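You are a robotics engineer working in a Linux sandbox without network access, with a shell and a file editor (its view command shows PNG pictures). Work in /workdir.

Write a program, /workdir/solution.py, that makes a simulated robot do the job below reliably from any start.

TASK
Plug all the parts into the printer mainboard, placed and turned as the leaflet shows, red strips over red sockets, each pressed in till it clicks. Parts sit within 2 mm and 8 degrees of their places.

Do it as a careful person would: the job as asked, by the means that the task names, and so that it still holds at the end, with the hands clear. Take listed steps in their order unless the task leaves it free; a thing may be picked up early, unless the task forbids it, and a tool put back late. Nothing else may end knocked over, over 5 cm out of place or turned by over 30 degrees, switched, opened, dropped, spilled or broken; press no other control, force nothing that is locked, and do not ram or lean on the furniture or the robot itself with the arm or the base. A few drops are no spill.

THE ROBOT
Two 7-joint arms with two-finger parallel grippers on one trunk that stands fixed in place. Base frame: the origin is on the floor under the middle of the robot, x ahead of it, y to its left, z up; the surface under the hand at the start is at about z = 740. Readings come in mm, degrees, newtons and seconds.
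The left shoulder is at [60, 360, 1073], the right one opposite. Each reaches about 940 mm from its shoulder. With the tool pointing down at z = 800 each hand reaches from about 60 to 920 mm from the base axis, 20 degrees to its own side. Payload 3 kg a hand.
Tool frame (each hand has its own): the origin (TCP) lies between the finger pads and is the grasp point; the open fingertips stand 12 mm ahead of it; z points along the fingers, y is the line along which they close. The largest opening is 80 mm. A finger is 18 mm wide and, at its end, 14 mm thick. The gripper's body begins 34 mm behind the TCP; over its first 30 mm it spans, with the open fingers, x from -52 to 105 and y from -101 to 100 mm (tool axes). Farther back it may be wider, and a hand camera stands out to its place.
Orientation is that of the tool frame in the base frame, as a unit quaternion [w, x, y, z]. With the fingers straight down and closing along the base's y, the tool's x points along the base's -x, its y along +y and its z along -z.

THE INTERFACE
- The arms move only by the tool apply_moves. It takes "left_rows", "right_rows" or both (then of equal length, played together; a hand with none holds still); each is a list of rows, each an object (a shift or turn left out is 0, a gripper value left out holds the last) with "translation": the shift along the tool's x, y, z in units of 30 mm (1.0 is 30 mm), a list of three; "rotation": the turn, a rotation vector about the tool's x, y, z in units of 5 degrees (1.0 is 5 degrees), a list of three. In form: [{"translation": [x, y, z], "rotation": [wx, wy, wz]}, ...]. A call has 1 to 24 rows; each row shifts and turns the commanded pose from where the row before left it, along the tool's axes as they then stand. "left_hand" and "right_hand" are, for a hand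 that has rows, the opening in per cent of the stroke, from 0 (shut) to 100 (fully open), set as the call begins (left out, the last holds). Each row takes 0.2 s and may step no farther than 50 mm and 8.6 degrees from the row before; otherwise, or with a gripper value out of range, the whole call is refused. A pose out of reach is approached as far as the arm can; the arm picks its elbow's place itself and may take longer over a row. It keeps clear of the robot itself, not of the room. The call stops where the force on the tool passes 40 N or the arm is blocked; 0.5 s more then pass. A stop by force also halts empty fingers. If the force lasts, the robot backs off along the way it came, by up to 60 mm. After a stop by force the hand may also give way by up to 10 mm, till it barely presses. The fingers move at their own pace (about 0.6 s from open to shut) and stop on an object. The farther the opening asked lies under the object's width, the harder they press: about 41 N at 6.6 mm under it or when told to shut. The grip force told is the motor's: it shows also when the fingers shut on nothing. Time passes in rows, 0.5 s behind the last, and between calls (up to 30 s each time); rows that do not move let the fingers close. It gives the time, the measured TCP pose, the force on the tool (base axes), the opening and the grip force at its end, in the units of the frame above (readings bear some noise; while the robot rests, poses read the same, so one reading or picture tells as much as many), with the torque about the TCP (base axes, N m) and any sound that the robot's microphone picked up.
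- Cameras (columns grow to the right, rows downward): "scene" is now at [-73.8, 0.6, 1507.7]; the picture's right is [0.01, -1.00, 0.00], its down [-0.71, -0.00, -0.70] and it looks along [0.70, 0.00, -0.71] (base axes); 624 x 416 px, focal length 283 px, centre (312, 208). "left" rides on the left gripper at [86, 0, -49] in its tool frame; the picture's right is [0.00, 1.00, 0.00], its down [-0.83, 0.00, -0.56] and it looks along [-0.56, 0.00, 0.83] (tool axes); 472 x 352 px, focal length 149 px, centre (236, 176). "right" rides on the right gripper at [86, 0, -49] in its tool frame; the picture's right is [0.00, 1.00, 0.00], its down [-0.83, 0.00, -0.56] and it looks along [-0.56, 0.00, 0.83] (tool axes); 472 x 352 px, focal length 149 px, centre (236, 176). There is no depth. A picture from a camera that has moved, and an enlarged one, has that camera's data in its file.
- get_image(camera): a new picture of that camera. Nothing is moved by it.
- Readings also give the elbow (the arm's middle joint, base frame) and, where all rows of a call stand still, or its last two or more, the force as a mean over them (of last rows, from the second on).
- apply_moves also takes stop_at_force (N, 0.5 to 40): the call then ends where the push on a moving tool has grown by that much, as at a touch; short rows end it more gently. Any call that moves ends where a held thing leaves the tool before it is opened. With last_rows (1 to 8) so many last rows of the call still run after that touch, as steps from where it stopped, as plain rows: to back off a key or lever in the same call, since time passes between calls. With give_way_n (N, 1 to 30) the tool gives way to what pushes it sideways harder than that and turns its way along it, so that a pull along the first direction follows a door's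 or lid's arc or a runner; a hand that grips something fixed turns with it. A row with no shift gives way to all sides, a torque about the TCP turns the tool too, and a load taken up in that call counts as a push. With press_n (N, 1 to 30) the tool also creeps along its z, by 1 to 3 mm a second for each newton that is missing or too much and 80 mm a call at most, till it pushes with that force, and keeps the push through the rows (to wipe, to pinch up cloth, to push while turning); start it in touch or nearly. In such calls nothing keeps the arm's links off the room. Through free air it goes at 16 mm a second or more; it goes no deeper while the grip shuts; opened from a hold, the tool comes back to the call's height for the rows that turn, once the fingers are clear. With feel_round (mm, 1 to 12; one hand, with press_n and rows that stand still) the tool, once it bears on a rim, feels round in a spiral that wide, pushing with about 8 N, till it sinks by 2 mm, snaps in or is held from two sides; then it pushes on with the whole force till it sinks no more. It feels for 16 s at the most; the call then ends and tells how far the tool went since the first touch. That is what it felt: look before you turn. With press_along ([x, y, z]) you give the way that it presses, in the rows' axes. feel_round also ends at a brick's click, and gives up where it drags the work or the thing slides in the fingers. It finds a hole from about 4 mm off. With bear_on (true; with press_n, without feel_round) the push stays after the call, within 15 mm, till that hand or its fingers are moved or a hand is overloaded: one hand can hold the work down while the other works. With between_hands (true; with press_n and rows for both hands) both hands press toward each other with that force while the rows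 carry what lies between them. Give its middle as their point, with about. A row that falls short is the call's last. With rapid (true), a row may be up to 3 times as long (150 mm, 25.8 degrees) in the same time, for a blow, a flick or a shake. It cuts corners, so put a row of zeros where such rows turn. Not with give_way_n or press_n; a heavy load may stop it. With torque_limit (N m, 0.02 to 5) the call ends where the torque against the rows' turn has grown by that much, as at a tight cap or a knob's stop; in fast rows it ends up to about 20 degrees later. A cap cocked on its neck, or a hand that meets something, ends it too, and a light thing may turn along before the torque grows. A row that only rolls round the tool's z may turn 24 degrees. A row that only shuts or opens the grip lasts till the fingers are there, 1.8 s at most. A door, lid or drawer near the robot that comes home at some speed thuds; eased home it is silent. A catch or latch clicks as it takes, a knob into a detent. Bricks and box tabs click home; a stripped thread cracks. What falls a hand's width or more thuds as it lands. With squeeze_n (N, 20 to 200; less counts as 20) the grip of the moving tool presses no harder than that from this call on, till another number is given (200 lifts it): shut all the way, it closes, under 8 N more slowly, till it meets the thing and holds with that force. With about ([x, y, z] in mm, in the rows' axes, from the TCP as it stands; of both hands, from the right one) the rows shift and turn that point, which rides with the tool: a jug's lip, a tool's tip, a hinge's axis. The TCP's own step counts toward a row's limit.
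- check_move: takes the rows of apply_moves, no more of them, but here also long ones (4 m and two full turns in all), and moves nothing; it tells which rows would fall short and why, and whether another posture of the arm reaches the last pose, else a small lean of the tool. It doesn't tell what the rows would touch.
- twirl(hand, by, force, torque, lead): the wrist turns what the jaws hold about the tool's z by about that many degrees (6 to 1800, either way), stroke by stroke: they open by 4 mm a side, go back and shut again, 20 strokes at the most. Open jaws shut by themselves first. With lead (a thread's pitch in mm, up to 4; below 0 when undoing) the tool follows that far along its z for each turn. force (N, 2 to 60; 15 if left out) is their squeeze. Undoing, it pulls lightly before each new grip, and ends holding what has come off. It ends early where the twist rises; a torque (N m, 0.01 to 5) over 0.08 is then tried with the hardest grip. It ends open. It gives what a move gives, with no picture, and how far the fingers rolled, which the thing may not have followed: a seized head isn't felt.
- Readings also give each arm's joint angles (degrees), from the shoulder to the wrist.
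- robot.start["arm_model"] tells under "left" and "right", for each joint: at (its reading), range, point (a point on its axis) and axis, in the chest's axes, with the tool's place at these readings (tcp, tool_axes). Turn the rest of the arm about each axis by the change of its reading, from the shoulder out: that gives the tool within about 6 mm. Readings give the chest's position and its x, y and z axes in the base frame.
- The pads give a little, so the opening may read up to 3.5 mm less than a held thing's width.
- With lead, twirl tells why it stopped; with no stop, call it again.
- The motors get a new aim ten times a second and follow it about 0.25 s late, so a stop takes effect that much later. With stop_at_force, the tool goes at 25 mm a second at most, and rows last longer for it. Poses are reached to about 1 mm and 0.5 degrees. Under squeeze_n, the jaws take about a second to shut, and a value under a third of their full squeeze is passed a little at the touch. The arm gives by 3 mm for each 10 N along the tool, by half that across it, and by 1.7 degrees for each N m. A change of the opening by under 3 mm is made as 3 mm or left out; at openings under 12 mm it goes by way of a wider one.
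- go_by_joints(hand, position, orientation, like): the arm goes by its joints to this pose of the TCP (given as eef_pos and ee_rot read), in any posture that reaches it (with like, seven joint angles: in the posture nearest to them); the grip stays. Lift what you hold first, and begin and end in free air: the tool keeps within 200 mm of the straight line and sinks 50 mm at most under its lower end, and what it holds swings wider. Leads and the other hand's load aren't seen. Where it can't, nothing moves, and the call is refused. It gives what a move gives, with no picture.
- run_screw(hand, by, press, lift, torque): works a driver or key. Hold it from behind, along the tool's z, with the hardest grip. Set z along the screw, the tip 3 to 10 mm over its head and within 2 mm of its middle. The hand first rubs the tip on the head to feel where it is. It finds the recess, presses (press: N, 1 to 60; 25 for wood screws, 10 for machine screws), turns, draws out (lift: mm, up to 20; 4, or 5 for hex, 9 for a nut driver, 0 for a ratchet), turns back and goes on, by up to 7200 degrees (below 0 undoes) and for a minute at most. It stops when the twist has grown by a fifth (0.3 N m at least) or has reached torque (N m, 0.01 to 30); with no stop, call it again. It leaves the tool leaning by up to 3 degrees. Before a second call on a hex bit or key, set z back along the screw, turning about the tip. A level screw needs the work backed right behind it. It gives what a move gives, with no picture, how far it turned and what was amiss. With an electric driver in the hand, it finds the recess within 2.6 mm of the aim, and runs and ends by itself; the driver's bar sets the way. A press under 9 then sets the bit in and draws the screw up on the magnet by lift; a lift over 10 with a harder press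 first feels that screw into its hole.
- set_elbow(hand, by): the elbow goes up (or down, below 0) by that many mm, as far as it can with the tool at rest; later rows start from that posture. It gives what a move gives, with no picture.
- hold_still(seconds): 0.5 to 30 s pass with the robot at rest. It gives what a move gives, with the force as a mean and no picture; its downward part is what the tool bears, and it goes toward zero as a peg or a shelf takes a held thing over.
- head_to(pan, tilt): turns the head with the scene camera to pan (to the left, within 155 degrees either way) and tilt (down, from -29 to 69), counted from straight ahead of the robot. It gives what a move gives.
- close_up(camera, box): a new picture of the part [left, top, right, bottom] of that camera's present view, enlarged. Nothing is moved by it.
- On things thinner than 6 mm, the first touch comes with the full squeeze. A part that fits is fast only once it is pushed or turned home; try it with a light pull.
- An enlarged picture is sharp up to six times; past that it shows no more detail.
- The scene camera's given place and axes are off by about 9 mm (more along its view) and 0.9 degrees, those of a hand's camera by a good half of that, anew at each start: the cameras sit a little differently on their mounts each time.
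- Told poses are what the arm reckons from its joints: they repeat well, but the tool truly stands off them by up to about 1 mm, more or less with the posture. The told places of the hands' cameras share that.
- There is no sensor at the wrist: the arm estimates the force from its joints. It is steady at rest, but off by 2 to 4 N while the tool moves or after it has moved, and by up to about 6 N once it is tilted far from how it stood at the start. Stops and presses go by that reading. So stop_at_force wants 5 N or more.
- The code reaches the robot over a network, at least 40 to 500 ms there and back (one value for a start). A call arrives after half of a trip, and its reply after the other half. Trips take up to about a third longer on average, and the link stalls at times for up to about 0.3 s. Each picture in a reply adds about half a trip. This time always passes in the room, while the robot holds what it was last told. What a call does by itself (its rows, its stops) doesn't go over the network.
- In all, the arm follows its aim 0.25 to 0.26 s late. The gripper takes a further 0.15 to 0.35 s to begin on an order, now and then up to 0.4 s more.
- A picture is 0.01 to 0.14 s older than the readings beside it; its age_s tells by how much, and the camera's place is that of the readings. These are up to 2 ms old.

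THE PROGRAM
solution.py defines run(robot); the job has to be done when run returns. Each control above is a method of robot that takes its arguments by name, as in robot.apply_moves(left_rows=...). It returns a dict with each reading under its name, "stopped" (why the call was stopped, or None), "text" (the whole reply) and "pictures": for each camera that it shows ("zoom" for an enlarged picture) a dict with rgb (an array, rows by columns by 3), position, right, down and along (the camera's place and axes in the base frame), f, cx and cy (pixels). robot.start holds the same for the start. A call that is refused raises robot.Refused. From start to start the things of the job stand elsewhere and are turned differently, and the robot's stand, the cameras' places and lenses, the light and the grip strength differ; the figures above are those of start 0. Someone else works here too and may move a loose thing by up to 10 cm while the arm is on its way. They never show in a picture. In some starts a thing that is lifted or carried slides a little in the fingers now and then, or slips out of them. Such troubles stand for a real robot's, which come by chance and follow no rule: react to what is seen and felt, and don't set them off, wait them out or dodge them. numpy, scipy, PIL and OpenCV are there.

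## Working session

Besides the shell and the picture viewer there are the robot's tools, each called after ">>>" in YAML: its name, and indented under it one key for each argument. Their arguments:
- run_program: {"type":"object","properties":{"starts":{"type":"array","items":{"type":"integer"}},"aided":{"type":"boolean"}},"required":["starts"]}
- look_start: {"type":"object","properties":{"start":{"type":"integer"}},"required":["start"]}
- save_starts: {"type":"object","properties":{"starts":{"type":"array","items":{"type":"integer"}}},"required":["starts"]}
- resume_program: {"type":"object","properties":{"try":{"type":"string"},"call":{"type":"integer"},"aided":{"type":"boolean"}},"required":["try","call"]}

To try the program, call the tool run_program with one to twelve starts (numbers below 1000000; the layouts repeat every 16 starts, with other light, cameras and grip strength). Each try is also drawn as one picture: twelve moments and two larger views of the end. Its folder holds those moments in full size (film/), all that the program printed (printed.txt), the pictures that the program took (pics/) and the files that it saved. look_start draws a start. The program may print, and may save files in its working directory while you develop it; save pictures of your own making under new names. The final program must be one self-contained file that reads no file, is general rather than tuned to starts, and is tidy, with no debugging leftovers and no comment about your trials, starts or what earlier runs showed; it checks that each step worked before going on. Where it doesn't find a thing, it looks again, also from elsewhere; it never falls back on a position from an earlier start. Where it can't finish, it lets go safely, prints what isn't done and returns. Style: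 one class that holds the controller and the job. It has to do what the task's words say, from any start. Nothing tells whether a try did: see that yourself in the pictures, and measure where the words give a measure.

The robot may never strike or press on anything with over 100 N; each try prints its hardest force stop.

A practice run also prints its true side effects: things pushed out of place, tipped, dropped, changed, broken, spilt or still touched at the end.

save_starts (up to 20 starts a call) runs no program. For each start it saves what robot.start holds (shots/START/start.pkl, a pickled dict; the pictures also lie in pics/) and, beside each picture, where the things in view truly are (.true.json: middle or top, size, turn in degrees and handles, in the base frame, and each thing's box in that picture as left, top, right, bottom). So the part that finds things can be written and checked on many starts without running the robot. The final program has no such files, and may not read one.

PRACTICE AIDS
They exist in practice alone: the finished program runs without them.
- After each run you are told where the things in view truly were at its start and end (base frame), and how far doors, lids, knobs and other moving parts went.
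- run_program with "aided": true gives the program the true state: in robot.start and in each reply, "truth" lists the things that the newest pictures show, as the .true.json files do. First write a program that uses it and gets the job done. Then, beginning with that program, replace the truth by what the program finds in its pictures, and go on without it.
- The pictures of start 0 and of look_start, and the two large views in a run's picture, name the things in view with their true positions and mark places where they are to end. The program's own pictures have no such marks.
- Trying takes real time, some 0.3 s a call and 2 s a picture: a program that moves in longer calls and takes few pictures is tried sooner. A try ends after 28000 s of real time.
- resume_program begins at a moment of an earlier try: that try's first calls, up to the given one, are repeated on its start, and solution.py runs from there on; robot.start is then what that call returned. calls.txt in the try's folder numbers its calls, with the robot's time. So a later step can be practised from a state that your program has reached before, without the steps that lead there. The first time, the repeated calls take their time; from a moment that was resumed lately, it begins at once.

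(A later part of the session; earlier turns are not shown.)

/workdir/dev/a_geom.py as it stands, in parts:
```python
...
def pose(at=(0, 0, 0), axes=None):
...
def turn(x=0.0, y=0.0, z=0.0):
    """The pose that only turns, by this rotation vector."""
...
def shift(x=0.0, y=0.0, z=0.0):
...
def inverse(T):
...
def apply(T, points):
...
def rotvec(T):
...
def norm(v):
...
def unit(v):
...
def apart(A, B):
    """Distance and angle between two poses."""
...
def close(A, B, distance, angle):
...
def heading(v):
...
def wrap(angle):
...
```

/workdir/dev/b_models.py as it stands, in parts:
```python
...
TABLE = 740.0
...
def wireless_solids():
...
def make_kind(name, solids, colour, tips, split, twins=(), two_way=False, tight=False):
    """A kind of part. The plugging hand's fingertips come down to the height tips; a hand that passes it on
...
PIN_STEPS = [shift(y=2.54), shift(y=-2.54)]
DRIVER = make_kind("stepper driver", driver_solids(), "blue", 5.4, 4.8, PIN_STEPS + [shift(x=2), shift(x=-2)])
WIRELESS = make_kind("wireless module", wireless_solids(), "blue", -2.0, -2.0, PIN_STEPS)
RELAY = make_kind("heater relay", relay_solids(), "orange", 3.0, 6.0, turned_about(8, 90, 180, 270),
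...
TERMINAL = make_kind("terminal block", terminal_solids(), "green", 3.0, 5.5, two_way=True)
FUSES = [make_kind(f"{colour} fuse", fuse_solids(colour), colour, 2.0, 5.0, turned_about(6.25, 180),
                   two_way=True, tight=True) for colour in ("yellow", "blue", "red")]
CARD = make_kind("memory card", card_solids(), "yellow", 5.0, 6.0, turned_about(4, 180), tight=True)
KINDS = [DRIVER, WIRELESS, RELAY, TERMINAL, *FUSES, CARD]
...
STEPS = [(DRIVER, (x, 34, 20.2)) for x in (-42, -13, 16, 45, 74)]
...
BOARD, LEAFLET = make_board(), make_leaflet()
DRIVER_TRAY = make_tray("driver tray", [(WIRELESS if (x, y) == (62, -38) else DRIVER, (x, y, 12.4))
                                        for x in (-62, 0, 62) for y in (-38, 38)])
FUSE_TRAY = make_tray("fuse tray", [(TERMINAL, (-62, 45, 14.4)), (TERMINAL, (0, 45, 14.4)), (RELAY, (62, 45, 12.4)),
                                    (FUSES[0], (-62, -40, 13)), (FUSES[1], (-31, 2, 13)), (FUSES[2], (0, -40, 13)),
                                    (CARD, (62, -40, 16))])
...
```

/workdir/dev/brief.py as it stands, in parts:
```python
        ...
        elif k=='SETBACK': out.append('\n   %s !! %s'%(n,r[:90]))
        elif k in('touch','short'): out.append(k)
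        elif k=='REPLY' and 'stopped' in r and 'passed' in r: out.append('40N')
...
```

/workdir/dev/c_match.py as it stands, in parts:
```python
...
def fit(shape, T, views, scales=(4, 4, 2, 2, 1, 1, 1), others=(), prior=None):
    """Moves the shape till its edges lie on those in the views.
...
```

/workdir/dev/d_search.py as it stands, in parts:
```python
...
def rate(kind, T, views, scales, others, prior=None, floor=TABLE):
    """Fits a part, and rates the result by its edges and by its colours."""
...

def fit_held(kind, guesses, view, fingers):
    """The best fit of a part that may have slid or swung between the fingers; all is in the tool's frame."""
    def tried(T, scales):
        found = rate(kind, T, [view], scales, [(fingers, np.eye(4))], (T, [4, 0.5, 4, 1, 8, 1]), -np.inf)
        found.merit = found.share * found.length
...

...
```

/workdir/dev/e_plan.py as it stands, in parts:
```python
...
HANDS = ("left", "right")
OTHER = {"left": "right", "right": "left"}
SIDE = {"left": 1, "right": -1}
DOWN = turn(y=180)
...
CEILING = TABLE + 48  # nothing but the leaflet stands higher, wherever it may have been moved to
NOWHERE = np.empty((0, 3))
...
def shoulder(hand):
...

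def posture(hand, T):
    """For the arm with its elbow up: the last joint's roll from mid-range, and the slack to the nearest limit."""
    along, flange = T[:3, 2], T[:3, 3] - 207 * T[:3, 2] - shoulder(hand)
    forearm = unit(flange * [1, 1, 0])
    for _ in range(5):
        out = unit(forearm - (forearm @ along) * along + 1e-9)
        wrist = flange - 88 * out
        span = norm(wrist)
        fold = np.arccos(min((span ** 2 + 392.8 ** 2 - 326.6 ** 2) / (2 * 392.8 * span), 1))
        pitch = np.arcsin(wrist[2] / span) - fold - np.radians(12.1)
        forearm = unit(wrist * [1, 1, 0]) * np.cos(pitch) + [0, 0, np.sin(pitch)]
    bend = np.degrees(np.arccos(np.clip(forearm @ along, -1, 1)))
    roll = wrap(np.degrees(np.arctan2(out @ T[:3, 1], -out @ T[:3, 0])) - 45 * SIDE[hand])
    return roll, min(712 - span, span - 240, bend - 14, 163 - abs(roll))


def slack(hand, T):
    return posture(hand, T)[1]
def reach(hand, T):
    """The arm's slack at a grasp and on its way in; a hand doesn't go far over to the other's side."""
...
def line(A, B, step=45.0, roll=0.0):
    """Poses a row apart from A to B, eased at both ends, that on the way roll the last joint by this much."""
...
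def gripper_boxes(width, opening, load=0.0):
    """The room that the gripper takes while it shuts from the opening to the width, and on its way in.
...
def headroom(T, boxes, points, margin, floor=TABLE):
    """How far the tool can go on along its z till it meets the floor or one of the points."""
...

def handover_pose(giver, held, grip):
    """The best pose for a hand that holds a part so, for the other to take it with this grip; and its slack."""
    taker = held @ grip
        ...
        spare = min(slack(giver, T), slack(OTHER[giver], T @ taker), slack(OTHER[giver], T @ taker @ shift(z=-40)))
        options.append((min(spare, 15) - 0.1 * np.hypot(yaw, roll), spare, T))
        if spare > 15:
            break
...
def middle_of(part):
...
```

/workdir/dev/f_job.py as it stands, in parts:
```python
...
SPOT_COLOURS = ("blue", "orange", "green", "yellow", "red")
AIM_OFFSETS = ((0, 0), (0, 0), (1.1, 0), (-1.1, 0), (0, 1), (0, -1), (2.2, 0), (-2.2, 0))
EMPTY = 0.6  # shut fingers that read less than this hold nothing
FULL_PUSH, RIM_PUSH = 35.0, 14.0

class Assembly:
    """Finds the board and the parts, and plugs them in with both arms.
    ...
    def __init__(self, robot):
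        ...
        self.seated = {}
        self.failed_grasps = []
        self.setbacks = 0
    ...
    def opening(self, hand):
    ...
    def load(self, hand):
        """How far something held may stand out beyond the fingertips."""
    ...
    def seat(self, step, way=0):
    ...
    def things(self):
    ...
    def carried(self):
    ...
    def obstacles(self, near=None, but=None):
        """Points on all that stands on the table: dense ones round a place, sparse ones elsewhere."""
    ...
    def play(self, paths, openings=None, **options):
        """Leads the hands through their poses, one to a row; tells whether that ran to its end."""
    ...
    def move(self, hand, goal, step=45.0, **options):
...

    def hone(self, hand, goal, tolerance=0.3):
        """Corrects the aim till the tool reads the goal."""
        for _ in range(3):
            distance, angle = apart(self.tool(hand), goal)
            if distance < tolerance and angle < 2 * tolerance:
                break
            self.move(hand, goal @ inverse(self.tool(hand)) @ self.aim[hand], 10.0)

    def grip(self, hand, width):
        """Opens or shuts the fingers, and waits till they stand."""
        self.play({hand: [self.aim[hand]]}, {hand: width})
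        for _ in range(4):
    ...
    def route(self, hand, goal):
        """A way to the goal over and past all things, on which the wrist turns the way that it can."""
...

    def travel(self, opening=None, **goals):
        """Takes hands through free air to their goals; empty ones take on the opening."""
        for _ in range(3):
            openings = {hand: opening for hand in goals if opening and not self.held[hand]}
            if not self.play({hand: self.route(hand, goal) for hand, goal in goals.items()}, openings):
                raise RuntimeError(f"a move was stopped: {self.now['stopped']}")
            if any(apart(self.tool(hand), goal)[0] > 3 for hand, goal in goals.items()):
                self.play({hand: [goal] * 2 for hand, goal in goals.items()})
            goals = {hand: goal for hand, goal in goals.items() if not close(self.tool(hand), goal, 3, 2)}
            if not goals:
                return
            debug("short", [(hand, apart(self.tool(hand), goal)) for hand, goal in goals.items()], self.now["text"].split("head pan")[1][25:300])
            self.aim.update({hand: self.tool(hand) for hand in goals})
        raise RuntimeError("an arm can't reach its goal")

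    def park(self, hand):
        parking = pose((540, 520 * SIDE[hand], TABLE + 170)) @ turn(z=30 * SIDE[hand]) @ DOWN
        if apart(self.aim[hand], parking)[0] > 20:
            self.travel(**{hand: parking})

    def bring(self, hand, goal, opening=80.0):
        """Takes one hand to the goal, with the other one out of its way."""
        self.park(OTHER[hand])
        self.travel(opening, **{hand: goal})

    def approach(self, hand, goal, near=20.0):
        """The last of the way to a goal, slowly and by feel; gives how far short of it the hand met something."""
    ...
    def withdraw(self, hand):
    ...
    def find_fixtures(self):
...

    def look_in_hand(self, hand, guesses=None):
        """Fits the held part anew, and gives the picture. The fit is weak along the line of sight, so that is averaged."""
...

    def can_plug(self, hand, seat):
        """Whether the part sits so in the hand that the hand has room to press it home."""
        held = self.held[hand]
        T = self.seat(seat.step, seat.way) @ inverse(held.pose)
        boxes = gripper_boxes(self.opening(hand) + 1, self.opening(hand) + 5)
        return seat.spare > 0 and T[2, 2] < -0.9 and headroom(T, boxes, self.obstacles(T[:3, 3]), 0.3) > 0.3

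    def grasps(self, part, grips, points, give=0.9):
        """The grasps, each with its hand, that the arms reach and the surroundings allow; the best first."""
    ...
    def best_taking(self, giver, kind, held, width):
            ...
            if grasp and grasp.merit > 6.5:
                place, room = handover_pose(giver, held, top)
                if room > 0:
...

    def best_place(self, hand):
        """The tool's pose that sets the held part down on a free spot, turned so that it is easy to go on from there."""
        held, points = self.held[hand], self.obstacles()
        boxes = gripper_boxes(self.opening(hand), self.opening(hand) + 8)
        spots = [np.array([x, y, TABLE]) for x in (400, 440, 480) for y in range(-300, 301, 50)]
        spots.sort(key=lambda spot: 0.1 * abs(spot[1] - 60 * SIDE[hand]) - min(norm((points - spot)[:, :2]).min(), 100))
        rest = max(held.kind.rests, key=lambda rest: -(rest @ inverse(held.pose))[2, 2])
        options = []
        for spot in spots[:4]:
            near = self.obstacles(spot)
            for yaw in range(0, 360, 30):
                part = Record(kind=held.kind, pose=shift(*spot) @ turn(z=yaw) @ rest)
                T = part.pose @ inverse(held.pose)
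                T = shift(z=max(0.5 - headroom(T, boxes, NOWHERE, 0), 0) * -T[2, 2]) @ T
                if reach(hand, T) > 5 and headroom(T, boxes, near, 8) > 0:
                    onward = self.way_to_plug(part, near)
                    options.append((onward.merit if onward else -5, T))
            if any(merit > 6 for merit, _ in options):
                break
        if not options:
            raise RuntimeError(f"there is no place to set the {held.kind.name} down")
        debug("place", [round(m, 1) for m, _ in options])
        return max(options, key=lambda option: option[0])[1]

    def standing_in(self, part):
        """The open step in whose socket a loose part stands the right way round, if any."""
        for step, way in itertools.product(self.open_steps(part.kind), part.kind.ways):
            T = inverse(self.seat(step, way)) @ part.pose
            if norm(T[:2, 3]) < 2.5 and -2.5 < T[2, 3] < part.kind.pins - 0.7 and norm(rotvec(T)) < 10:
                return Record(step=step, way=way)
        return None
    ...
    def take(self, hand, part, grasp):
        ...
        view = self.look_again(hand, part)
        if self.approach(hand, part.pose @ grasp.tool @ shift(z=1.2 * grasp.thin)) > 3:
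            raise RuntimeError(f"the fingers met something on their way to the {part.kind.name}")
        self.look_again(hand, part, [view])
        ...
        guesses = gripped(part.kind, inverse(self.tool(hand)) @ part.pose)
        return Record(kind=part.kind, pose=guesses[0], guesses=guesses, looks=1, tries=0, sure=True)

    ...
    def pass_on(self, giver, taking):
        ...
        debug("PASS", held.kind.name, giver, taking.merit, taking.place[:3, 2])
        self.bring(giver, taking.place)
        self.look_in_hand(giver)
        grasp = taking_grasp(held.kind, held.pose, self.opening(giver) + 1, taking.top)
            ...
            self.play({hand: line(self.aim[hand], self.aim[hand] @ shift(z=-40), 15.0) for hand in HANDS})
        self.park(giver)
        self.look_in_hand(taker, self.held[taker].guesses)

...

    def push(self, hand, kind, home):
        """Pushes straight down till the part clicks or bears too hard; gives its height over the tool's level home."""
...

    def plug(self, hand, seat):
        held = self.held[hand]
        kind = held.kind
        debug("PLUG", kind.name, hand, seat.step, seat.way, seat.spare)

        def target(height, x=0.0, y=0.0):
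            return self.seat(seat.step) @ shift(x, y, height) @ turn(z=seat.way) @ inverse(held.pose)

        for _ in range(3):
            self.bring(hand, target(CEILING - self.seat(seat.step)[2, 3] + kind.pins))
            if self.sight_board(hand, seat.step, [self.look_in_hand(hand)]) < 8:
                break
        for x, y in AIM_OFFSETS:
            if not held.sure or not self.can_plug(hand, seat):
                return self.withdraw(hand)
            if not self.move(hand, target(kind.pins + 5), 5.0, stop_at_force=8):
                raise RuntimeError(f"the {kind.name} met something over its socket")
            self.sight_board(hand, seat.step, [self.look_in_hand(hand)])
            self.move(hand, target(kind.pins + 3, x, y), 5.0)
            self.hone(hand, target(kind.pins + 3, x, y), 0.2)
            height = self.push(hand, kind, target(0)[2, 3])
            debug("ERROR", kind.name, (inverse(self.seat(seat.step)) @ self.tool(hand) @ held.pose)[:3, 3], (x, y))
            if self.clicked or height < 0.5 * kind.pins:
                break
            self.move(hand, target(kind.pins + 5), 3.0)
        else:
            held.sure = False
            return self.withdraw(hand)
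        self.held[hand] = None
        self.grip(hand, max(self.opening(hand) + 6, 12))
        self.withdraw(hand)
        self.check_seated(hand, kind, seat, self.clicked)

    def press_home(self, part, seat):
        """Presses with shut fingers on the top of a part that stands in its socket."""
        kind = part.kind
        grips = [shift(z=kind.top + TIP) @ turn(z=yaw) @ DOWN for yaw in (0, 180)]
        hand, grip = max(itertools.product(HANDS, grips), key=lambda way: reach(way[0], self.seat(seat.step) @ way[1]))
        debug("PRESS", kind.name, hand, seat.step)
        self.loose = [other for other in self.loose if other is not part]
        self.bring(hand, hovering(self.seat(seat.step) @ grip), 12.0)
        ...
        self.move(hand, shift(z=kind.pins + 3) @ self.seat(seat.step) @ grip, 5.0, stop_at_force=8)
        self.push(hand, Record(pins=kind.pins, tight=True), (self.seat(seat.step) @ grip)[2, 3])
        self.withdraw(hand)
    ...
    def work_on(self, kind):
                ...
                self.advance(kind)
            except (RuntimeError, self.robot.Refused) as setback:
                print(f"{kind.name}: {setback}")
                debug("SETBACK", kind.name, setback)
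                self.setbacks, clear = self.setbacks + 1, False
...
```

```bash
cd /workdir; python3 dev/brief.py runs/012_start47 596 620 | head -20; python3 dev/brief.py runs/012_start47 | cut -c1-170 | uniq | head -48
```

```text
   push 0.7:17 0.6:19
[598 839] REPLY snap 
[598 839] pushed True -0.24 [-4.2 -3.9 20.6]
[599 840] ERROR terminal block [-0.44 0.63 -0.24] (0, 0)
[603 845] refit mainboard 0.71 [(0.71)] [-0.2 0.76 0.03] [ 0.05 0.09 -0.37]
[604 845] again terminal block 0.72 196.94 [-0.01 0.03 0.02] [ 0.2 0. -0.09]
[604 845] SEATED terminal block [0.03 0.01 0.02] [ 0. -0.2 -0.09]
[604 845] PICK terminal block [831.17 339.3 746.56] left 4 32.09 [-0. 5.94 4.15] [ 0. -1. 0.] [ 0. -0. -1.]
[607 854] again terminal block 0.71 395.59 [-0.06 0.22 -0.02] [0.08 0.03 0.19]
[613 863] again terminal block 0.62 359.49 [0.12 0.35 0.38] [0.16 0.03 0.14]
[615 866] gripped 23.20 24.09 28.80 [-0.2 -0.4 1.2]
[618 869] in hand left terminal block 0.68 23.20 [-0.83 0.13 0.26] [-0.07 -0.28 0.25] along 0.86
[618 869] SETBACK terminal block there is no place to set the terminal block down

86/145s stepp [ 586 -188 757. ] right 15.44 plug (T -0.17) OK[-0.27 0.08 -0.28] 
129/193s stepp [ 662 -189 756] right 14.20 plug (T -0.42) OK[-0.09 0.03 -0.22] 
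172/247s stepp [ 705 -338 747] right 11.50 pass short plug (T -0.67) OK[ 0.43 -0.11 -0.17] 
231/323s stepp [361 -28 747] right 10.98 pass short short plug (T -0.30) OK[ 0.23 0.01 -0.13] 
290/410s stepp [ 763 -201 747] right 4 22.0 put 
318/460s stepp [405 -50 747] left 10.80 2 pass plug short (T -0.39) OK[-0.05 0.07 -0.1 ] 
381/546s wirel [ 507 -295 746] right 4 34.0 put 
407/592s wirel [399 -50 746] left 10.97 4 plug (F 4.85) (F 4.84) (T -0.24) OK[ 0.11 -0.17 0.22] 
482/678s heate [539 264 751] right 6.96 2 pass plug (T -0.23) OK[-0.25 0.08 0.26] 
542/760s termi [686 440 746] left 10.77 2 pass plug (T -0.24) OK[0.03 0.01 0.02] 
604/845s termi [831 339 746] left 4 32.09 
 618 !! terminal block there is no place to set the terminal block down short 
 636 !! terminal block there is no place to set the terminal block down 
 652 !! terminal block there is no place to set the terminal block down 
 668 !! terminal block there is no place to set the terminal block down 
 684 !! terminal block there is no place to set the terminal block down 
 702 !! terminal block there is no place to set the terminal block down 
 720 !! terminal block there is no place to set the terminal block down 
 730 !! terminal block a move was stopped: stopped in row 3 (left hand): the held thing left the t 
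 781 !! terminal block no terminal block is found that can be taken 
781/1154s yello [683 131 742] left 4 29.57 
 794 !! yellow fuse there is no place to set the yellow fuse down 
 810 !! yellow fuse there is no place to set the yellow fuse down 
 828 !! yellow fuse there is no place to set the yellow fuse down 
 836 !! yellow fuse a move was stopped: stopped in row 8 (left hand): the held thing left the tool short 
926/1387s yello [435 61 742] left 6.52 26 pass plug (T 0.65) OK[ 0.29 -0.42 0.02] 
983/1466s blue [604 289 756] left 14.81 1 plug 
 1001 !! blue fuse there is no place to set the blue fuse down 
 1020 !! blue fuse there is no place to set the blue fuse down 
 1036 !! blue fuse there is no place to set the blue fuse down short 
 1054 !! blue fuse there is no place to set the blue fuse down 
 1074 !! blue fuse there is no place to set the blue fuse down 
 1090 !! blue fuse there is no place to set the blue fuse down 
 1106 !! blue fuse there is no place to set the blue fuse down 
 1122 !! blue fuse there is no place to set the blue fuse down 
 1140 !! blue fuse there is no place to set the blue fuse down 
 1140 !! red fuse there is no place to set the blue fuse down 
 1158 !! red fuse there is no place to set the blue fuse down 
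 1174 !! red fuse there is no place to set the blue fuse down 
 1190 !! red fuse there is no place to set the blue fuse down 
 1208 !! red fuse there is no place to set the blue fuse down 
 1226 !! red fuse there is no place to set the blue fuse down 
 1242 !! red fuse there is no place to set the blue fuse down 
 1258 !! red fuse there is no place to set the blue fuse down 
 1276 !! red fuse there is no place to set the blue fuse down 
 1276 !! memory card there is no place to set the blue fuse down 
 1292 !! memory card there is no place to set the blue fuse down 
```

```bash
cd /workdir/dev; cat > offline.py <<'E'
"""offline.job(RUN): an Assembly with the saved state of a run, for planning tests."""
import pickle
from f_job import *
import f_job
f_job.debug=lambda *a:None; f_job.shot=lambda *a:None
np.set_printoptions(precision=2,suppress=True,linewidth=200)
K={k.name:k for k in KINDS+[BOARD,LEAFLET,DRIVER_TRAY,FUSE_TRAY]}
def job(run):
    st=pickle.load(open(run+'/state.pkl','rb')); start=pickle.load(open(run+'/log.pkl','rb'))[0][2]
    j=Assembly(Record(start=start)); j.mount=st['mount']; j.seated=st['seated']
    j.fixtures={n:Record(kind=K[n],pose=T) for n,T in st['fixtures']}; j.loose=[Record(kind=K[n],pose=T) for n,T in st['loose']]
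    return j
E
python3 - <<'E' | head -30
from offline import *
j=job('../runs/012_start47'); j.seated={k:v for k,v in j.seated.items() if k<8}
print([(t.kind.name,t.pose[:3,3]) for t in j.things()[:8]])
grip=pose((0,5.94,4.15),np.array([[1,0,0],[0,0,1],[0,-1,0]]).T.astype(float))
print(np.linalg.det(grip))
j.held['left']=Record(kind=TERMINAL,pose=inverse(grip)); j.now=dict(j.now,left_grip_width=23.2)
held=j.held['left']
rest = max(held.kind.rests, key=lambda rest: -(rest @ inverse(held.pose))[2, 2]); print(rest, len(TERMINAL.rests))
boxes=gripper_boxes(23.2,31.2)
for y in (0,50,100):
  T=shift(440,y,TABLE)@rest@grip; print(T[:3,3],headroom(T,boxes,NOWHERE,0),reach('left',T),headroom(T,boxes,j.obstacles(T[:3,3]),8))
try: print(j.best_place('left'))
except Exception as e: print(e)
E
```

```text
[('mainboard', array([571.42,  31.7 , 740.32])), ('leaflet', array([726.38,  59.26, 741.2 ])), ('fuse tray', array([600.21, 258.87, 739.86])), ('driver tray', array([ 624.74, -189.4 ,  739.14])), ('memory card', array([556.59, 199.74, 756.11])), ('red fuse', array([544.3 , 166.14, 751.41])), ('stepper driver', array([604.61,  74.33, 760.53])), ('stepper driver', array([605.16,  45.34, 760.52]))]
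1.0
[[ 1.    0.    0.    0.  ]
 [ 0.    0.   -1.    0.  ]
 [ 0.    1.    0.    6.56]
 [ 0.    0.    0.    1.  ]] 6
[440.    -4.15 752.5 ] 0.5 4.635643661878699 0.5
[440.    45.85 752.5 ] 0.5 1.055340489219029 0.5
[440.    95.85 752.5 ] 0.5 -2.159056512228135 0.5
there is no place to set the terminal block down
```

```bash
cd /workdir/dev; python3 - <<'E' | head -30
from offline import *
j=job('../runs/012_start47'); j.seated={k:v for k,v in j.seated.items() if k<8}
grip=pose((0,5.94,4.15),np.array([[1,0,0],[0,0,1],[0,-1,0]]).T.astype(float)); hand='left'
held=Record(kind=TERMINAL,pose=inverse(grip)); points=j.obstacles()
rest = max(held.kind.rests, key=lambda rest: -(rest @ inverse(held.pose))[2, 2]); boxes=gripper_boxes(23.2,31.2)
spots = [np.array([x, y, TABLE]) for x in (400, 440, 480) for y in range(-300, 301, 50)]
spots.sort(key=lambda spot: 0.1 * abs(spot[1] - 60 * SIDE[hand]) - min(norm((points - spot)[:, :2]).min(), 100))
for spot in spots[:4]:
    Ts=[shift(*spot)@turn(z=yaw)@rest@grip for yaw in range(0,360,60)]
    print(spot,[round(reach(hand,T)) for T in Ts],[round(headroom(T,boxes,j.obstacles(spot),8),1) for T in Ts],[posture(hand,T)[0].round() for T in Ts])
E
```

```text
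[400.  50. 740.] [-2, -2, -2, -3, -3, -3] [np.float64(0.5), np.float64(0.5), np.float64(0.5), np.float64(0.5), np.float64(0.5), np.float64(0.5)] [np.float64(92.0), np.float64(33.0), np.float64(-27.0), np.float64(-87.0), np.float64(-147.0), np.float64(152.0)]
[400. 100. 740.] [-6, -5, -6, -6, -6, -6] [np.float64(0.5), np.float64(0.5), np.float64(0.5), np.float64(0.5), np.float64(0.5), np.float64(0.5)] [np.float64(97.0), np.float64(38.0), np.float64(-22.0), np.float64(-82.0), np.float64(-142.0), np.float64(157.0)]
[400.   0. 740.] [2, 2, 1, 1, 1, 1] [np.float64(0.5), np.float64(0.5), np.float64(0.5), np.float64(0.5), np.float64(0.5), np.float64(0.5)] [np.float64(88.0), np.float64(28.0), np.float64(-31.0), np.float64(-91.0), np.float64(-152.0), np.float64(148.0)]
[400. 150. 740.] [-9, -8, -9, -9, -9, -9] [np.float64(0.5), np.float64(0.5), np.float64(0.5), np.float64(0.5), np.float64(0.5), np.float64(0.5)] [np.float64(103.0), np.float64(43.0), np.float64(-16.0), np.float64(-76.0), np.float64(-137.0), np.float64(163.0)]
```

```bash
cd /workdir/dev; python3 - <<'E'
import re
def sub(f,a,b,n=1):
    s=open(f).read(); assert s.count(a)>=1,(f,a); assert n!=1 or s.count(a)==1,(f,a,s.count(a)); open(f,'w').write(s.replace(a,b))
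open('edit.py','w').write('''def sub(f,a,b):
    s=open(f).read(); assert s.count(a)==1,(f,a[:60],s.count(a)); open(f,'w').write(s.replace(a,b))
def method(f,name,new,indent='    '):
    """Replaces a whole def (method or function) by new text."""
    import ast
    s=open(f).read(); L=s.split('\\n')
    n=[n for n in ast.walk(ast.parse(s)) if isinstance(n,ast.FunctionDef) and n.name==name and n.col_offset==len(indent)]; assert len(n)==1,name
    L[n[0].lineno-1:n[0].end_lineno+(not new)]=new.strip('\\n').split('\\n') if new else []; open(f,'w').write('\\n'.join(L))
def func(f,name,new): method(f,name,new,'')
''')
from edit import *
func('e_plan.py','posture','''
def posture(hand, T):
    """For the arm with its elbow up: the last joint's roll from mid-range, and the slack to the nearest limit."""
    along, flange = T[:3, 2], T[:3, 3] - 207 * T[:3, 2] - shoulder(hand)
    forearm = radial = unit(flange * [1, 1, 0])
    for _ in range(5):
        lead = forearm + 0.2 * radial
        out = unit(lead - (lead @ along) * along + 1e-9)
        wrist = flange - 88 * out
        span = norm(wrist)
        fold = np.arccos(min((span ** 2 + 392.8 ** 2 - 326.6 ** 2) / (2 * 392.8 * span), 1))
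        pitch = np.arcsin(wrist[2] / span) - fold - np.radians(12.1)
        forearm = unit(wrist * [1, 1, 0]) * np.cos(pitch) + [0, 0, np.sin(pitch)]
    bend, tilt = np.degrees(np.arccos(np.clip([forearm @ along, -along[2]], -1, 1)))
    roll = wrap(np.degrees(np.arctan2(out @ T[:3, 1], -out @ T[:3, 0])) - 45 * SIDE[hand])
    return roll, min(712 - span, span - 240, max(bend - 14, 20 - tilt), 163 - abs(roll))
''')
E
python3 - <<'E' | head
from tools import *
from e_plan import *
import e_plan
def tool(o,h):
    w,x,y,z=o[h+'_ee_rot']; return pose(o[h+'_eef_pos'],Rotation.from_quat([x,y,z,w]).as_matrix())
R=[]
for s in (44,45,46,47):
    for n,a,o in loadlog('../runs/012_start%d'%s)[1::3]:
        for h in HANDS:
            if h+'_rows' in a:
                T=tool(o,h); q=o[h+'_joint angles']; r,sl=posture(h,T); R.append((wrap(r+SIDE[h]*(q[6]+45)),np.degrees(np.arccos(-T[2,2])),q[5],sl,r,q[6]+45))
R=np.array(R)
for lo,hi in((0,10),(10,30),(30,70)):
    m=(R[:,1]>=lo)&(R[:,1]<hi); print(lo,m.sum(),'roll err',np.percentile(R[m,0],[1,10,50,90,99]),'q6',np.percentile(R[m,2],[0,2,10,50]),'|q7|',np.percentile(abs(R[m,5]),[50,90,100]))
E
```

```text
0 869 roll err [-47.89 -39.78 -12.14  15.5   42.86] q6 [18.1  25.37 33.6  43.7 ] |q7| [ 28.9   77.72 155.5 ]
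10 232 roll err [-103.5   -51.06  -12.56   23.73   37.8 ] q6 [ 5.7  14.27 34.84 52.1 ] |q7| [ 54.45  91.78 157.6 ]
30 145 roll err [-110.02  -71.44   -9.74   30.84  104.77] q6 [-33.2  -32.62  -3.22  27.8 ] |q7| [ 87.9  126.94 164.4 ]<stdin>:11: RuntimeWarning: invalid value encountered in arccos
```

```bash
cd /workdir/dev; python3 - <<'E'
from edit import *
F='f_job.py'
sub(F,"FULL_PUSH, RIM_PUSH = 35.0, 14.0","LIGHT_PUSH, FIRM_PUSH, FULL_PUSH = 14.0, 27.0, 35.0")
sub(F,"AIM_OFFSETS = ((0, 0), (0, 0), (1.1, 0), (-1.1, 0), (0, 1), (0, -1), (2.2, 0), (-2.2, 0))","AIM_OFFSETS = ((0, 0), (0, 0), (1, 0), (-1, 0), (0, 1), (0, -1))")
method(F,'hone','''
    def hone(self, hand, goal, tolerance=0.3):
        """In free air, corrects the tool's pose till it reads the goal."""
        self.aim[hand] = self.tool(hand)
        for _ in range(3):
            if not close(self.tool(hand), goal, tolerance, 2 * tolerance):
                self.move(hand, goal, 10.0)
                self.aim[hand] = self.tool(hand)
        if not close(self.tool(hand), goal, 1.5, 2):
            raise RuntimeError("an arm can't reach its goal")
''')
method(F,'travel','''
    def travel(self, opening=None, **goals):
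        """Takes hands through free air to their goals; empty ones take on the opening."""
        for _ in range(3):
            self.aim.update({hand: self.tool(hand) for hand in goals})
            openings = {hand: opening for hand in goals if opening and not self.held[hand]}
            if not self.play({hand: self.route(hand, goal) for hand, goal in goals.items()}, openings):
                raise RuntimeError(f"a move was stopped: {self.now['stopped']}")
            if any(apart(self.tool(hand), goal)[0] > 4 for hand, goal in goals.items()):
                self.play({hand: [goal] * 2 for hand, goal in goals.items()})
            goals = {hand: goal for hand, goal in goals.items() if not close(self.tool(hand), goal, 4, 2)}
            if not goals:
                return
            debug("short", [(hand, apart(self.tool(hand), goal), self.now[f"{hand}_joint angles"]) for hand, goal in goals.items()])
        self.aim.update({hand: self.tool(hand) for hand in goals})
        raise RuntimeError("an arm can't reach its goal")
''')
method(F,'park','''
    def park(self, hand):
        """Takes a hand out to its own side; one that holds a part stays over the table."""
        out = min(SIDE[hand] * self.fixtures[BOARD.name].pose[1, 3] + 420, 520) if self.held[hand] else 520
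        parking = pose((540, out * SIDE[hand], TABLE + 170)) @ turn(z=30 * SIDE[hand]) @ DOWN
        if apart(self.aim[hand], parking)[0] > 20:
            self.travel(**{hand: parking})
''')
method(F,'approach','''
    def approach(self, hand, goal):
        """The last of the way to a goal, slowly and by feel; gives how far short of it the hand ends."""
        before, last = goal @ shift(z=-20), goal @ shift(z=-4)
        if self.move(hand, before, 5.0, stop_at_force=8):
            self.hone(hand, before)
            self.play({hand: line(self.aim[hand], last, 4.0) + line(last, goal, 1.3) + [goal]}, stop_at_force=7)
        debug("approached", (inverse(goal) @ self.tool(hand))[:3, 3])
        return apart(self.tool(hand), goal)[0]
''')
method(F,'look_in_hand','''
    def look_at_held(self, hand):
        held = self.held[hand]
        if self.opening(hand) < EMPTY:
            raise RuntimeError(f"the {held.kind.name} has left the {hand} hand")
        return self.look(hand, apply(self.tool(hand) @ held.pose, held.kind.middle), 50.0)

    def fit_in_hand(self, hand, views, guesses=None):
        """Fits the held part anew in its own hand's picture, and maybe in one from the side.

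        A single picture tells little along its line of sight, so that is left alone unless the part has slid.
        """
        held, inward = self.held[hand], inverse(views[0].tool)
        others = self.covers(views[:1], views[0].tool[:3, 3])
        found = fit_held(held.kind, guesses or [held.pose],
                         [Record(**{**vars(view), "camera": inward @ view.camera}) for view in views],
                         [(shape, inward @ T) for shape, T in others])
        sight_line = unit(middle_of(held) - self.mount[hand][:3, 3])
        moved = middle_of(found) - middle_of(held)
        debug("in hand", len(views), held.kind.name, found.share, self.opening(hand), moved, rotvec(found.pose @ inverse(held.pose)), "along", moved @ sight_line)
        shot("in hand", held.kind.shape, views[0].tool @ found.pose, views, others)
        held.sure = found.share > 0.36
        if held.sure:
            slid = norm(np.cross(moved, sight_line)) > 1.3 or apart(found.pose, held.pose)[1] > 5
            held.pose = found.pose if slid or views[1:] else shift(*-(moved @ sight_line) * sight_line) @ found.pose

    def look_in_hand(self, hand, guesses=None):
        self.fit_in_hand(hand, [self.look_at_held(hand)], guesses)
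''')
method(F,'can_plug','''
    def can_plug(self, hand, seat):
        """Whether the part sits so in the hand that the hand has room to put it well into its socket."""
        held = self.held[hand]
        T = self.seat(seat.step, seat.way) @ shift(z=0.45 * held.kind.pins) @ inverse(held.pose)
        boxes = gripper_boxes(self.opening(hand) + 1, self.opening(hand) + 5)
        return seat.spare > 0 and T[2, 2] < -0.85 and headroom(T, boxes, self.obstacles(T[:3, 3]), 0.3) > 0.3
''')
sub(F,"place, room = handover_pose(giver, held, top)","place, room = handover_pose(giver, held, top, self.failed_poses)")
s=open(F).read().replace('failed_grasps','failed_poses'); open(F,'w').write(s)
method(F,'best_place','''
    def best_place(self, hand):
        """The tool's pose that sets the held part down on a free spot, turned so that it is easy to go on from there.

        A part that can't be laid on one of its faces is stood on the table as it hangs.
        """
        held, points = self.held[hand], self.obstacles()
        boxes = gripper_boxes(self.opening(hand), self.opening(hand) + 8)
        spots = [np.array([x, y, TABLE]) for x in (400, 440, 480) for y in range(-300, 301, 50)]
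        spots.sort(key=lambda spot: 0.1 * abs(spot[1] - 60 * SIDE[hand]) - min(norm((points - spot)[:, :2]).min(), 100))
        rest = max(held.kind.rests, key=lambda rest: -(rest @ inverse(held.pose))[2, 2])
        hanging = shift(z=-apply(DOWN @ held.pose, held.kind.cloud)[:, 2].min()) @ DOWN @ held.pose
        for lying in (rest, hanging):
            options = []
            for spot in spots:
                near = self.obstacles(spot)
                for yaw in range(0, 360, 30):
                    part = Record(kind=held.kind, pose=shift(*spot) @ turn(z=yaw) @ lying)
                    T = part.pose @ inverse(held.pose)
                    raised = shift(z=max(0.5 - headroom(T, boxes, NOWHERE, 0), 0) * -T[2, 2])
                    if raised[2, 3] < 8 and reach(hand, T) > 5 and headroom(raised @ T, boxes, near, 8) > 0:
                        onward = self.way_to_plug(part, near) if lying is rest else None
                        options.append((onward.merit if onward else -5, raised @ T))
                if len(options) > 30 or any(merit > 6 for merit, _ in options):
                    break
            if options:
                debug("place", lying is rest, [round(m, 1) for m, _ in options])
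                return max(options, key=lambda option: option[0])[1]
        raise RuntimeError(f"there is no place to set the {held.kind.name} down")
''')
sub(F,'''        if self.approach(hand, part.pose @ grasp.tool @ shift(z=1.2 * grasp.thin)) > 3:
            raise RuntimeError(f"the fingers met something on their way to the {part.kind.name}")''',
'''        if self.approach(hand, part.pose @ grasp.tool @ shift(z=1.2 * grasp.thin)) > 3:
            raise RuntimeError(f"the fingers didn't get down to the {part.kind.name}")''')
sub(F,"guesses=guesses, looks=1, tries=0","guesses=guesses, tries=0")
sub(F,'''        self.bring(giver, taking.place)
        self.look_in_hand(giver)''','''        self.failed_poses.append(taking.place)
        self.bring(giver, taking.place)
        self.look_in_hand(giver)''')
sub(F,'''        self.park(giver)
        self.look_in_hand(taker, self.held[taker].guesses)''','''        self.failed_poses.pop()
        self.park(giver)
        self.look_in_hand(taker, self.held[taker].guesses)''')
sub(F,'''    def push(self, hand, kind, home):''','''    def sight_pins(self, hand, seat):
        """Fits the board, and the part over its socket, as its own hand and the other one see them.

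        Gives the part's place relative to its seat.
        """
        own, board = self.look_at_held(hand), self.fixtures[BOARD.name]
        self.sight_board(hand, seat.step, [own])
        side = self.look(OTHER[hand], self.seat(seat.step)[:3, 3])
        others = self.covers([own], board.pose[:3, 3], board) + [(part.kind.shape, part.pose) for part in self.carried()]
        seen = fit(BOARD.shape, board.pose, [side], (4, 3, 2, 2, 1, 1), others, (board.pose, [3, 3, 3, 0.3, 0.3, 0.3]))
        debug("side", seen.share, (seen.pose - board.pose)[:3, 3], rotvec(seen.pose @ inverse(board.pose)))
        side.camera = board.pose @ inverse(seen.pose) @ side.camera
        self.fit_in_hand(hand, [own, side] if seen.share > 0.3 else [own])
        return (inverse(self.seat(seat.step)) @ self.tool(hand) @ self.held[hand].pose)[:3, 3]

    def push(self, hand, kind, home):''')
method(F,'push','''
    def push(self, hand, home, limit, mouth=np.inf):
        """Pushes straight down till the part clicks or the force passes the limit, then eases off.

        home is the tool's level with the part seated; higher than mouth over that, the push stays light.
        """
        rest, self.clicked = self.force(hand), False
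        while not self.clicked:
            force, height = self.force(hand) - rest, self.tool(hand)[2, 3] - home
            debug("  push", height, force)
            if force[2] > (LIGHT_PUSH if height > mouth else limit) or height < -4 or self.aim[hand][2, 3] < home - 30:
                break
            sideways = 0.1 * (force[:2] - np.clip(force[:2], -1, 1))
            if not self.play({hand: [shift(*sideways, -1.5) @ self.aim[hand]]}):
                break
        debug("pushed", self.clicked, self.tool(hand)[2, 3] - home, self.force(hand) - rest)
        self.move(hand, self.tool(hand))
''')
method(F,'plug','''
    def plug(self, hand, seat):
        """Sets the held part into its socket and presses it in, while the other hand watches from the side."""
        held, watcher = self.held[hand], OTHER[hand]
        kind = held.kind
        debug("PLUG", kind.name, hand, seat.step, seat.way, seat.spare)

        def target(height, x=0.0, y=0.0):
            return self.seat(seat.step) @ shift(x, y, height) @ turn(z=seat.way) @ inverse(held.pose)

        for _ in range(3):
            self.bring(hand, target(CEILING - self.seat(seat.step)[2, 3] + kind.pins))
            view = self.look_at_held(hand)
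            self.fit_in_hand(hand, [view])
            if self.sight_board(hand, seat.step, [view]) < 8:
                break
        socket = self.seat(seat.step)
        yaw = heading(socket[:, 1]) - 45 * SIDE[watcher] - heading(socket[:3, 3] - shoulder(watcher))
        self.travel(80.0, **{watcher: self.viewpoint(watcher, socket[:3, 3], 290, 55, yaw)})
        for x, y in AIM_OFFSETS:
            if not self.move(hand, target(kind.pins + 7), 5.0, stop_at_force=8):
                raise RuntimeError(f"the {kind.name} met something over its socket")
            self.sight_pins(hand, seat)
            if not held.sure or not self.can_plug(hand, seat):
                return self.withdraw(hand)
            self.move(hand, target(kind.pins + 3, x, y), 5.0)
            self.hone(hand, target(kind.pins + 3, x, y), 0.2)
            self.push(hand, target(0)[2, 3], FIRM_PUSH, np.inf if kind.tight else 0.55 * kind.pins)
            debug("ERROR", kind.name, (inverse(self.seat(seat.step)) @ self.tool(hand) @ held.pose)[:3, 3], (x, y))
            if self.clicked:
                break
            offset = self.sight_pins(hand, seat)
            debug("OFFSET", offset)
            if held.sure and offset[2] < kind.pins - 1.5 and norm(offset[:2]) < 2:
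                self.push(hand, target(0)[2, 3], FULL_PUSH)
                break
            self.move(hand, shift(z=5) @ self.aim[hand], 2.0)
        else:
            held.sure = False
            return self.withdraw(hand)
        self.held[hand] = None
        self.grip(hand, max(self.opening(hand) + 6, 12))
        self.withdraw(hand)
        self.check_seated(hand, kind, seat, self.clicked)
''')
sub(F,"self.push(hand, Record(pins=kind.pins, tight=True), (self.seat(seat.step) @ grip)[2, 3])","self.push(hand, (self.seat(seat.step) @ grip)[2, 3], FULL_PUSH)")
method(F,'run','''
    def finish(self):
        """Sets down what the hands still hold, and takes them clear."""
        self.back_off()
        for hand in HANDS:
            if self.held[hand]:
                self.put_down(hand)
                self.park(hand)

    def run(self):
        for kind in KINDS:
            self.work_on(kind)
        for _ in range(3):
            try:
                self.finish()
                break
            except (RuntimeError, self.robot.Refused) as setback:
                debug("SETBACK", "finish", setback)
                self.setbacks += 1
        missing = [STEPS[step][0].name for step in range(len(STEPS)) if step not in self.seated]
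        print(f"Not plugged in: {', '.join(missing)}." if missing else "All parts are plugged in.")
''')
sub(F,'''                print(f"{kind.name}: {setback}")
''','')
sub(F,"except (RuntimeError, self.robot.Refused) as setback:\n                debug(\"SETBACK\", kind.name, setback)","except (RuntimeError, self.robot.Refused) as setback:\n                debug(\"SETBACK\", kind.name, setback)")
P='e_plan.py'
sub(P,'''def handover_pose(giver, held, grip):
    """The best pose for a hand that holds a part so, for the other to take it with this grip; and its slack."""''',
'''def handover_pose(giver, held, grip, failed):
    """The best pose for a hand that holds a part so, for the other to take it with this grip; and its slack."""''')
sub(P,'''        options.append((min(spare, 15) - 0.1 * np.hypot(yaw, roll), spare, T))
        if spare > 15:''','''        failures = sum(close(T, U, 40, 25) for U in failed)
        options.append((min(spare, 15) - 0.1 * np.hypot(yaw, roll) - 12 * failures, spare, T))
        if spare > 15 and not failures:''')
S='d_search.py'
sub(S,'''def fit_held(kind, guesses, view, fingers):''','''def fit_held(kind, guesses, views, others):''')
sub(S,"rate(kind, T, [view], scales, [(fingers, np.eye(4))], (T,","rate(kind, T, views, scales, others, (T,")
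sub('b_models.py','make_kind("wireless module", wireless_solids(), "blue", -2.0, -2.0, PIN_STEPS)','make_kind("wireless module", wireless_solids(), "blue", -2.0, -2.0, PIN_STEPS, tight=True)')
sub('brief.py',"elif k in('touch','short'): out.append(k)","elif k in('short','OFFSET'): out.append(k)")
E
grep -n "look_in_hand\|failed_poses" f_job.py | head -20; cat > exp_side.py <<'E'
def experiment(self):
    self.find_fixtures()
    for kind in (FUSES[1], CARD):
        for k, (own, at) in enumerate(FUSE_TRAY.holders):
            if own is kind:
                self.inspect(kind.colour, apply(self.fixtures[FUSE_TRAY.name].pose, np.array(at) + [0, 0, 8]))
    self.wanted = lambda: [] if self.loose or any(self.held.values()) else list(KINDS)
    self.work_on(FUSES[1])
    self.work_on(CARD)
    self.wanted = lambda: [DRIVER]
    tray = self.fixtures[DRIVER_TRAY.name]
    for own, at in DRIVER_TRAY.holders:
        if own is DRIVER and not self.loose:
            self.inspect("blue", apply(tray.pose, np.array(at) + [0, 0, 10]))
    self.wanted = lambda: []
    DRIVER.ways = (180,)
    self.advance(DRIVER)
    self.advance(DRIVER)
    DRIVER.ways = (0,)
    self.finish()
E
cd ..; python3 dev/build.py dev/exp_side.py
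```

```text
26:        self.failed_poses = []
412:    def look_in_hand(self, hand, guesses=None):
440:                failures = sum(close(T, U, 10, 20) for U in self.failed_poses)
454:                place, room = handover_pose(giver, held, top, self.failed_poses)
544:        self.failed_poses.append(part.pose @ grasp.tool)
551:        self.look_in_hand(hand, held.guesses)
552:        self.failed_poses.pop()
570:        self.failed_poses.append(taking.place)
572:        self.look_in_hand(giver)
583:        self.failed_poses.pop()
585:        self.look_in_hand(taker, self.held[taker].guesses)
1825 lines
```

>>> run_program:
  starts: [44,45,46,47]

```text
start 44: the program ran to its end; ended at 943 s after 562 calls; force stops 0; side effects: none; picture: runs/013_start44/film.png
truly, at the start (base frame, mm): printer mainboard middle [619.0, 164.0, 752.0], turned -91.0 degrees; stepper driver middle [873.0, -82.0, 747.0], turned 163.0 degrees; stepper driver middle [713.0, -90.0, 757.0], turned 90.0 degrees; stepper driver middle [490.0, 10.0, 747.0], turned -151.0 degrees; stepper driver middle [823.0, -151.0, 747.0], turned 73.0 degrees; stepper driver middle [637.0, -90.0, 757.0], turned -90.0 degrees; wireless module middle [560.0, -64.0, 747.0], turned -148.0 degrees; heater relay middle [522.0, 485.0, 748.0], turned -142.0 degrees; memory card middle [635.0, 328.0, 760.0], turned -90.0 degrees; terminal block middle [538.0, 376.0, 746.0], turned 65.0 degrees; terminal block middle [565.0, 499.0, 746.0], turned -89.0 degrees; blade fuse middle [677.0, 421.0, 756.0], turned -90.0 degrees; blade fuse middle [748.0, 296.0, 751.0], turned -136.0 degrees; driver tray middle [675.0, -90.0, 746.0], turned -90.0 degrees; fuse tray middle [675.0, 390.0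, 748.0], turned -90.0 degrees
truly, at the end (base frame, mm): printer mainboard middle [619.0, 164.0, 752.0], turned -91.0 degrees; stepper driver middle [713.0, -90.0, 757.0], turned 90.0 degrees; stepper driver middle [490.0, 10.0, 747.0], turned -151.0 degrees; stepper driver middle [823.0, -151.0, 747.0], turned 73.0 degrees; stepper driver middle [401.0, 48.0, 757.0], turned 0.0 degrees; wireless module middle [560.0, -64.0, 747.0], turned -148.0 degrees; heater relay middle [522.0, 485.0, 748.0], turned -142.0 degrees; memory card middle [402.0, 47.0, 744.0], turned -3.0 degrees; terminal block middle [538.0, 376.0, 746.0], turned 65.0 degrees; terminal block middle [565.0, 499.0, 746.0], turned -89.0 degrees; fuse tray middle [675.0, 390.0, 748.0], turned -90.0 degrees

start 45: the program ran to its end; ended at 234 s after 175 calls; force stops 0; side effects: none; picture: runs/013_start45/film.png
truly, at the start (base frame, mm): printer mainboard middle [600.0, 0.0, 752.0], turned -90.0 degrees; stepper driver middle [694.0, -110.0, 747.0], turned -124.0 degrees; stepper driver middle [663.0, -240.0, 757.0], turned 90.0 degrees; stepper driver middle [466.0, -61.0, 747.0], turned 65.0 degrees; stepper driver middle [731.0, -307.0, 747.0], turned 96.0 degrees; stepper driver middle [587.0, -240.0, 757.0], turned -90.0 degrees; wireless module middle [545.0, -330.0, 749.0], turned 20.0 degrees; heater relay middle [561.0, 132.0, 748.0], turned -25.0 degrees; memory card middle [583.0, 180.0, 760.0], turned -94.0 degrees; terminal block middle [606.0, 125.0, 746.0], turned -86.0 degrees; terminal block middle [722.0, 242.0, 750.0], turned 43.0 degrees; blade fuse middle [428.0, 271.0, 742.0], turned 158.0 degrees; blade fuse middle [631.0, 270.0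, 756.0], turned -94.0 degrees; blade fuse middle [566.0, 337.0, 751.0], turned 176.0 degrees; driver tray middle [625.0, -240.0, 746.0], turned -90.0 degrees; fuse tray middle [627.0, 239.0, 748.0], turned -94.0 degrees
truly, at the end (base frame, mm): printer mainboard middle [600.0, 0.0, 752.0], turned -90.0 degrees; stepper driver middle [694.0, -110.0, 747.0], turned -124.0 degrees; stepper driver middle [663.0, -240.0, 757.0], turned 90.0 degrees; stepper driver middle [466.0, -61.0, 747.0], turned 65.0 degrees; stepper driver middle [731.0, -307.0, 747.0], turned 96.0 degrees; stepper driver middle [634.0, 42.0, 766.0], turned 91.0 degrees; wireless module middle [545.0, -330.0, 749.0], turned 20.0 degrees; heater relay middle [561.0, 132.0, 748.0], turned -25.0 degrees; memory card middle [556.0, -30.0, 768.0], turned -90.0 degrees; terminal block middle [606.0, 125.0, 746.0], turned -86.0 degrees; terminal block middle [722.0, 242.0, 750.0], turned 43.0 degrees; blade fuse middle [428.0, 271.0, 742.0], turned 158.0 degrees; blade fuse middle [566.0, 337.0, 751.0], turned 176.0 degrees; fuse tray middle [627.0, 239.0, 748.0], turned -94.0 degrees; driver tray middle [625.0, -240.0, 746.0], turned -90.0 degrees

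start 46: the program ran to its end; ended at 222 s after 175 calls; force stops 0; side effects: none; picture: runs/013_start46/film.png
truly, at the start (base frame, mm): printer mainboard middle [600.0, 50.0, 752.0], turned -90.0 degrees; stepper driver middle [729.0, 100.0, 747.0], turned -152.0 degrees; stepper driver middle [663.0, -190.0, 757.0], turned 90.0 degrees; stepper driver middle [583.0, -342.0, 747.0], turned 29.0 degrees; stepper driver middle [789.0, -188.0, 747.0], turned 98.0 degrees; stepper driver middle [587.0, -190.0, 757.0], turned -90.0 degrees; wireless module middle [475.0, -51.0, 747.0], turned 102.0 degrees; heater relay middle [462.0, 188.0, 748.0], turned -106.0 degrees; memory card middle [585.0, 228.0, 760.0], turned -90.0 degrees; terminal block middle [623.0, 245.0, 750.0], turned -54.0 degrees; terminal block middle [612.0, 174.0, 746.0], turned 86.0 degrees; blade fuse middle [643.0, 488.0, 742.0], turned 34.0 degrees; blade fuse middle [810.0, 335.0, 742.0], turned 24.0 degrees; driver tray middle [625.0, -190.0, 746.0], turned -90.0 degrees; fuse tray middle [625.0, 290.0, 748.0], turned -90.0 degrees; leaflet middle [879.0, 60.0, 873.0], turned -94.0 degrees
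truly, at the end (base frame, mm): printer mainboard middle [600.0, 50.0, 752.0], turned -90.0 degrees; stepper driver middle [729.0, 100.0, 747.0], turned -152.0 degrees; stepper driver middle [664.0, -190.0, 757.0], turned 90.0 degrees; stepper driver middle [583.0, -342.0, 747.0], turned 29.0 degrees; stepper driver middle [789.0, -188.0, 747.0], turned 98.0 degrees; stepper driver middle [634.0, 92.0, 766.0], turned 90.0 degrees; wireless module middle [475.0, -51.0, 747.0], turned 102.0 degrees; heater relay middle [462.0, 188.0, 748.0], turned -106.0 degrees; memory card middle [556.0, 20.0, 768.0], turned -90.0 degrees; terminal block middle [623.0, 245.0, 750.0], turned -54.0 degrees; terminal block middle [612.0, 174.0, 746.0], turned 86.0 degrees; blade fuse middle [643.0, 488.0, 742.0], turned 34.0 degrees; fuse tray middle [625.0, 290.0, 748.0], turned -90.0 degrees; driver tray middle [626.0, -190.0, 746.0], turned -90.0 degrees

start 47: the program ran to its end; ended at 239 s after 174 calls; force stops 0; side effects: none; picture: runs/013_start47/film.png
truly, at the start (base frame, mm): printer mainboard middle [571.0, 33.0, 752.0], turned -90.0 degrees; stepper driver middle [763.0, -201.0, 747.0], turned -120.0 degrees; stepper driver middle [663.0, -190.0, 757.0], turned 90.0 degrees; stepper driver middle [706.0, -339.0, 747.0], turned 27.0 degrees; stepper driver middle [362.0, -28.0, 747.0], turned -113.0 degrees; stepper driver middle [587.0, -190.0, 757.0], turned -90.0 degrees; wireless module middle [508.0, -296.0, 747.0], turned 8.0 degrees; heater relay middle [539.0, 264.0, 752.0], turned -81.0 degrees; memory card middle [557.0, 200.0, 760.0], turned -94.0 degrees; terminal block middle [831.0, 339.0, 746.0], turned 87.0 degrees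; terminal block middle [687.0, 440.0, 746.0], turned -106.0 degrees; blade fuse middle [683.0, 131.0, 742.0], turned 58.0 degrees; blade fuse middle [605.0, 289.0, 756.0], turned -94.0 degrees; blade fuse middle [543.0, 169.0, 751.0], turned -171.0 degrees; fuse tray middle [601.0, 259.0, 748.0], turned -94.0 degrees; driver tray middle [625.0, -190.0, 746.0], turned -90.0 degrees
truly, at the end (base frame, mm): printer mainboard middle [571.0, 33.0, 752.0], turned -90.0 degrees; stepper driver middle [763.0, -201.0, 747.0], turned -120.0 degrees; stepper driver middle [663.0, -190.0, 757.0], turned 90.0 degrees; stepper driver middle [706.0, -339.0, 747.0], turned 27.0 degrees; stepper driver middle [362.0, -28.0, 747.0], turned -113.0 degrees; stepper driver middle [605.0, 75.0, 766.0], turned 90.0 degrees; wireless module middle [508.0, -296.0, 747.0], turned 8.0 degrees; heater relay middle [540.0, 264.0, 752.0], turned -75.0 degrees; memory card middle [527.0, 3.0, 769.0], turned -90.0 degrees; terminal block middle [831.0, 339.0, 746.0], turned 87.0 degrees; terminal block middle [687.0, 440.0, 746.0], turned -106.0 degrees; blade fuse middle [683.0, 131.0, 742.0], turned 58.0 degrees; blade fuse middle [531.0, 73.0, 764.0], turned -90.0 degrees; blade fuse middle [544.0, 169.0, 751.0], turned -171.0 degrees; fuse tray middle [601.0, 259.0, 748.0], turned -94.0 degrees; driver tray middle [625.0, -190.0, 746.0], turned -90.0 degrees
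```

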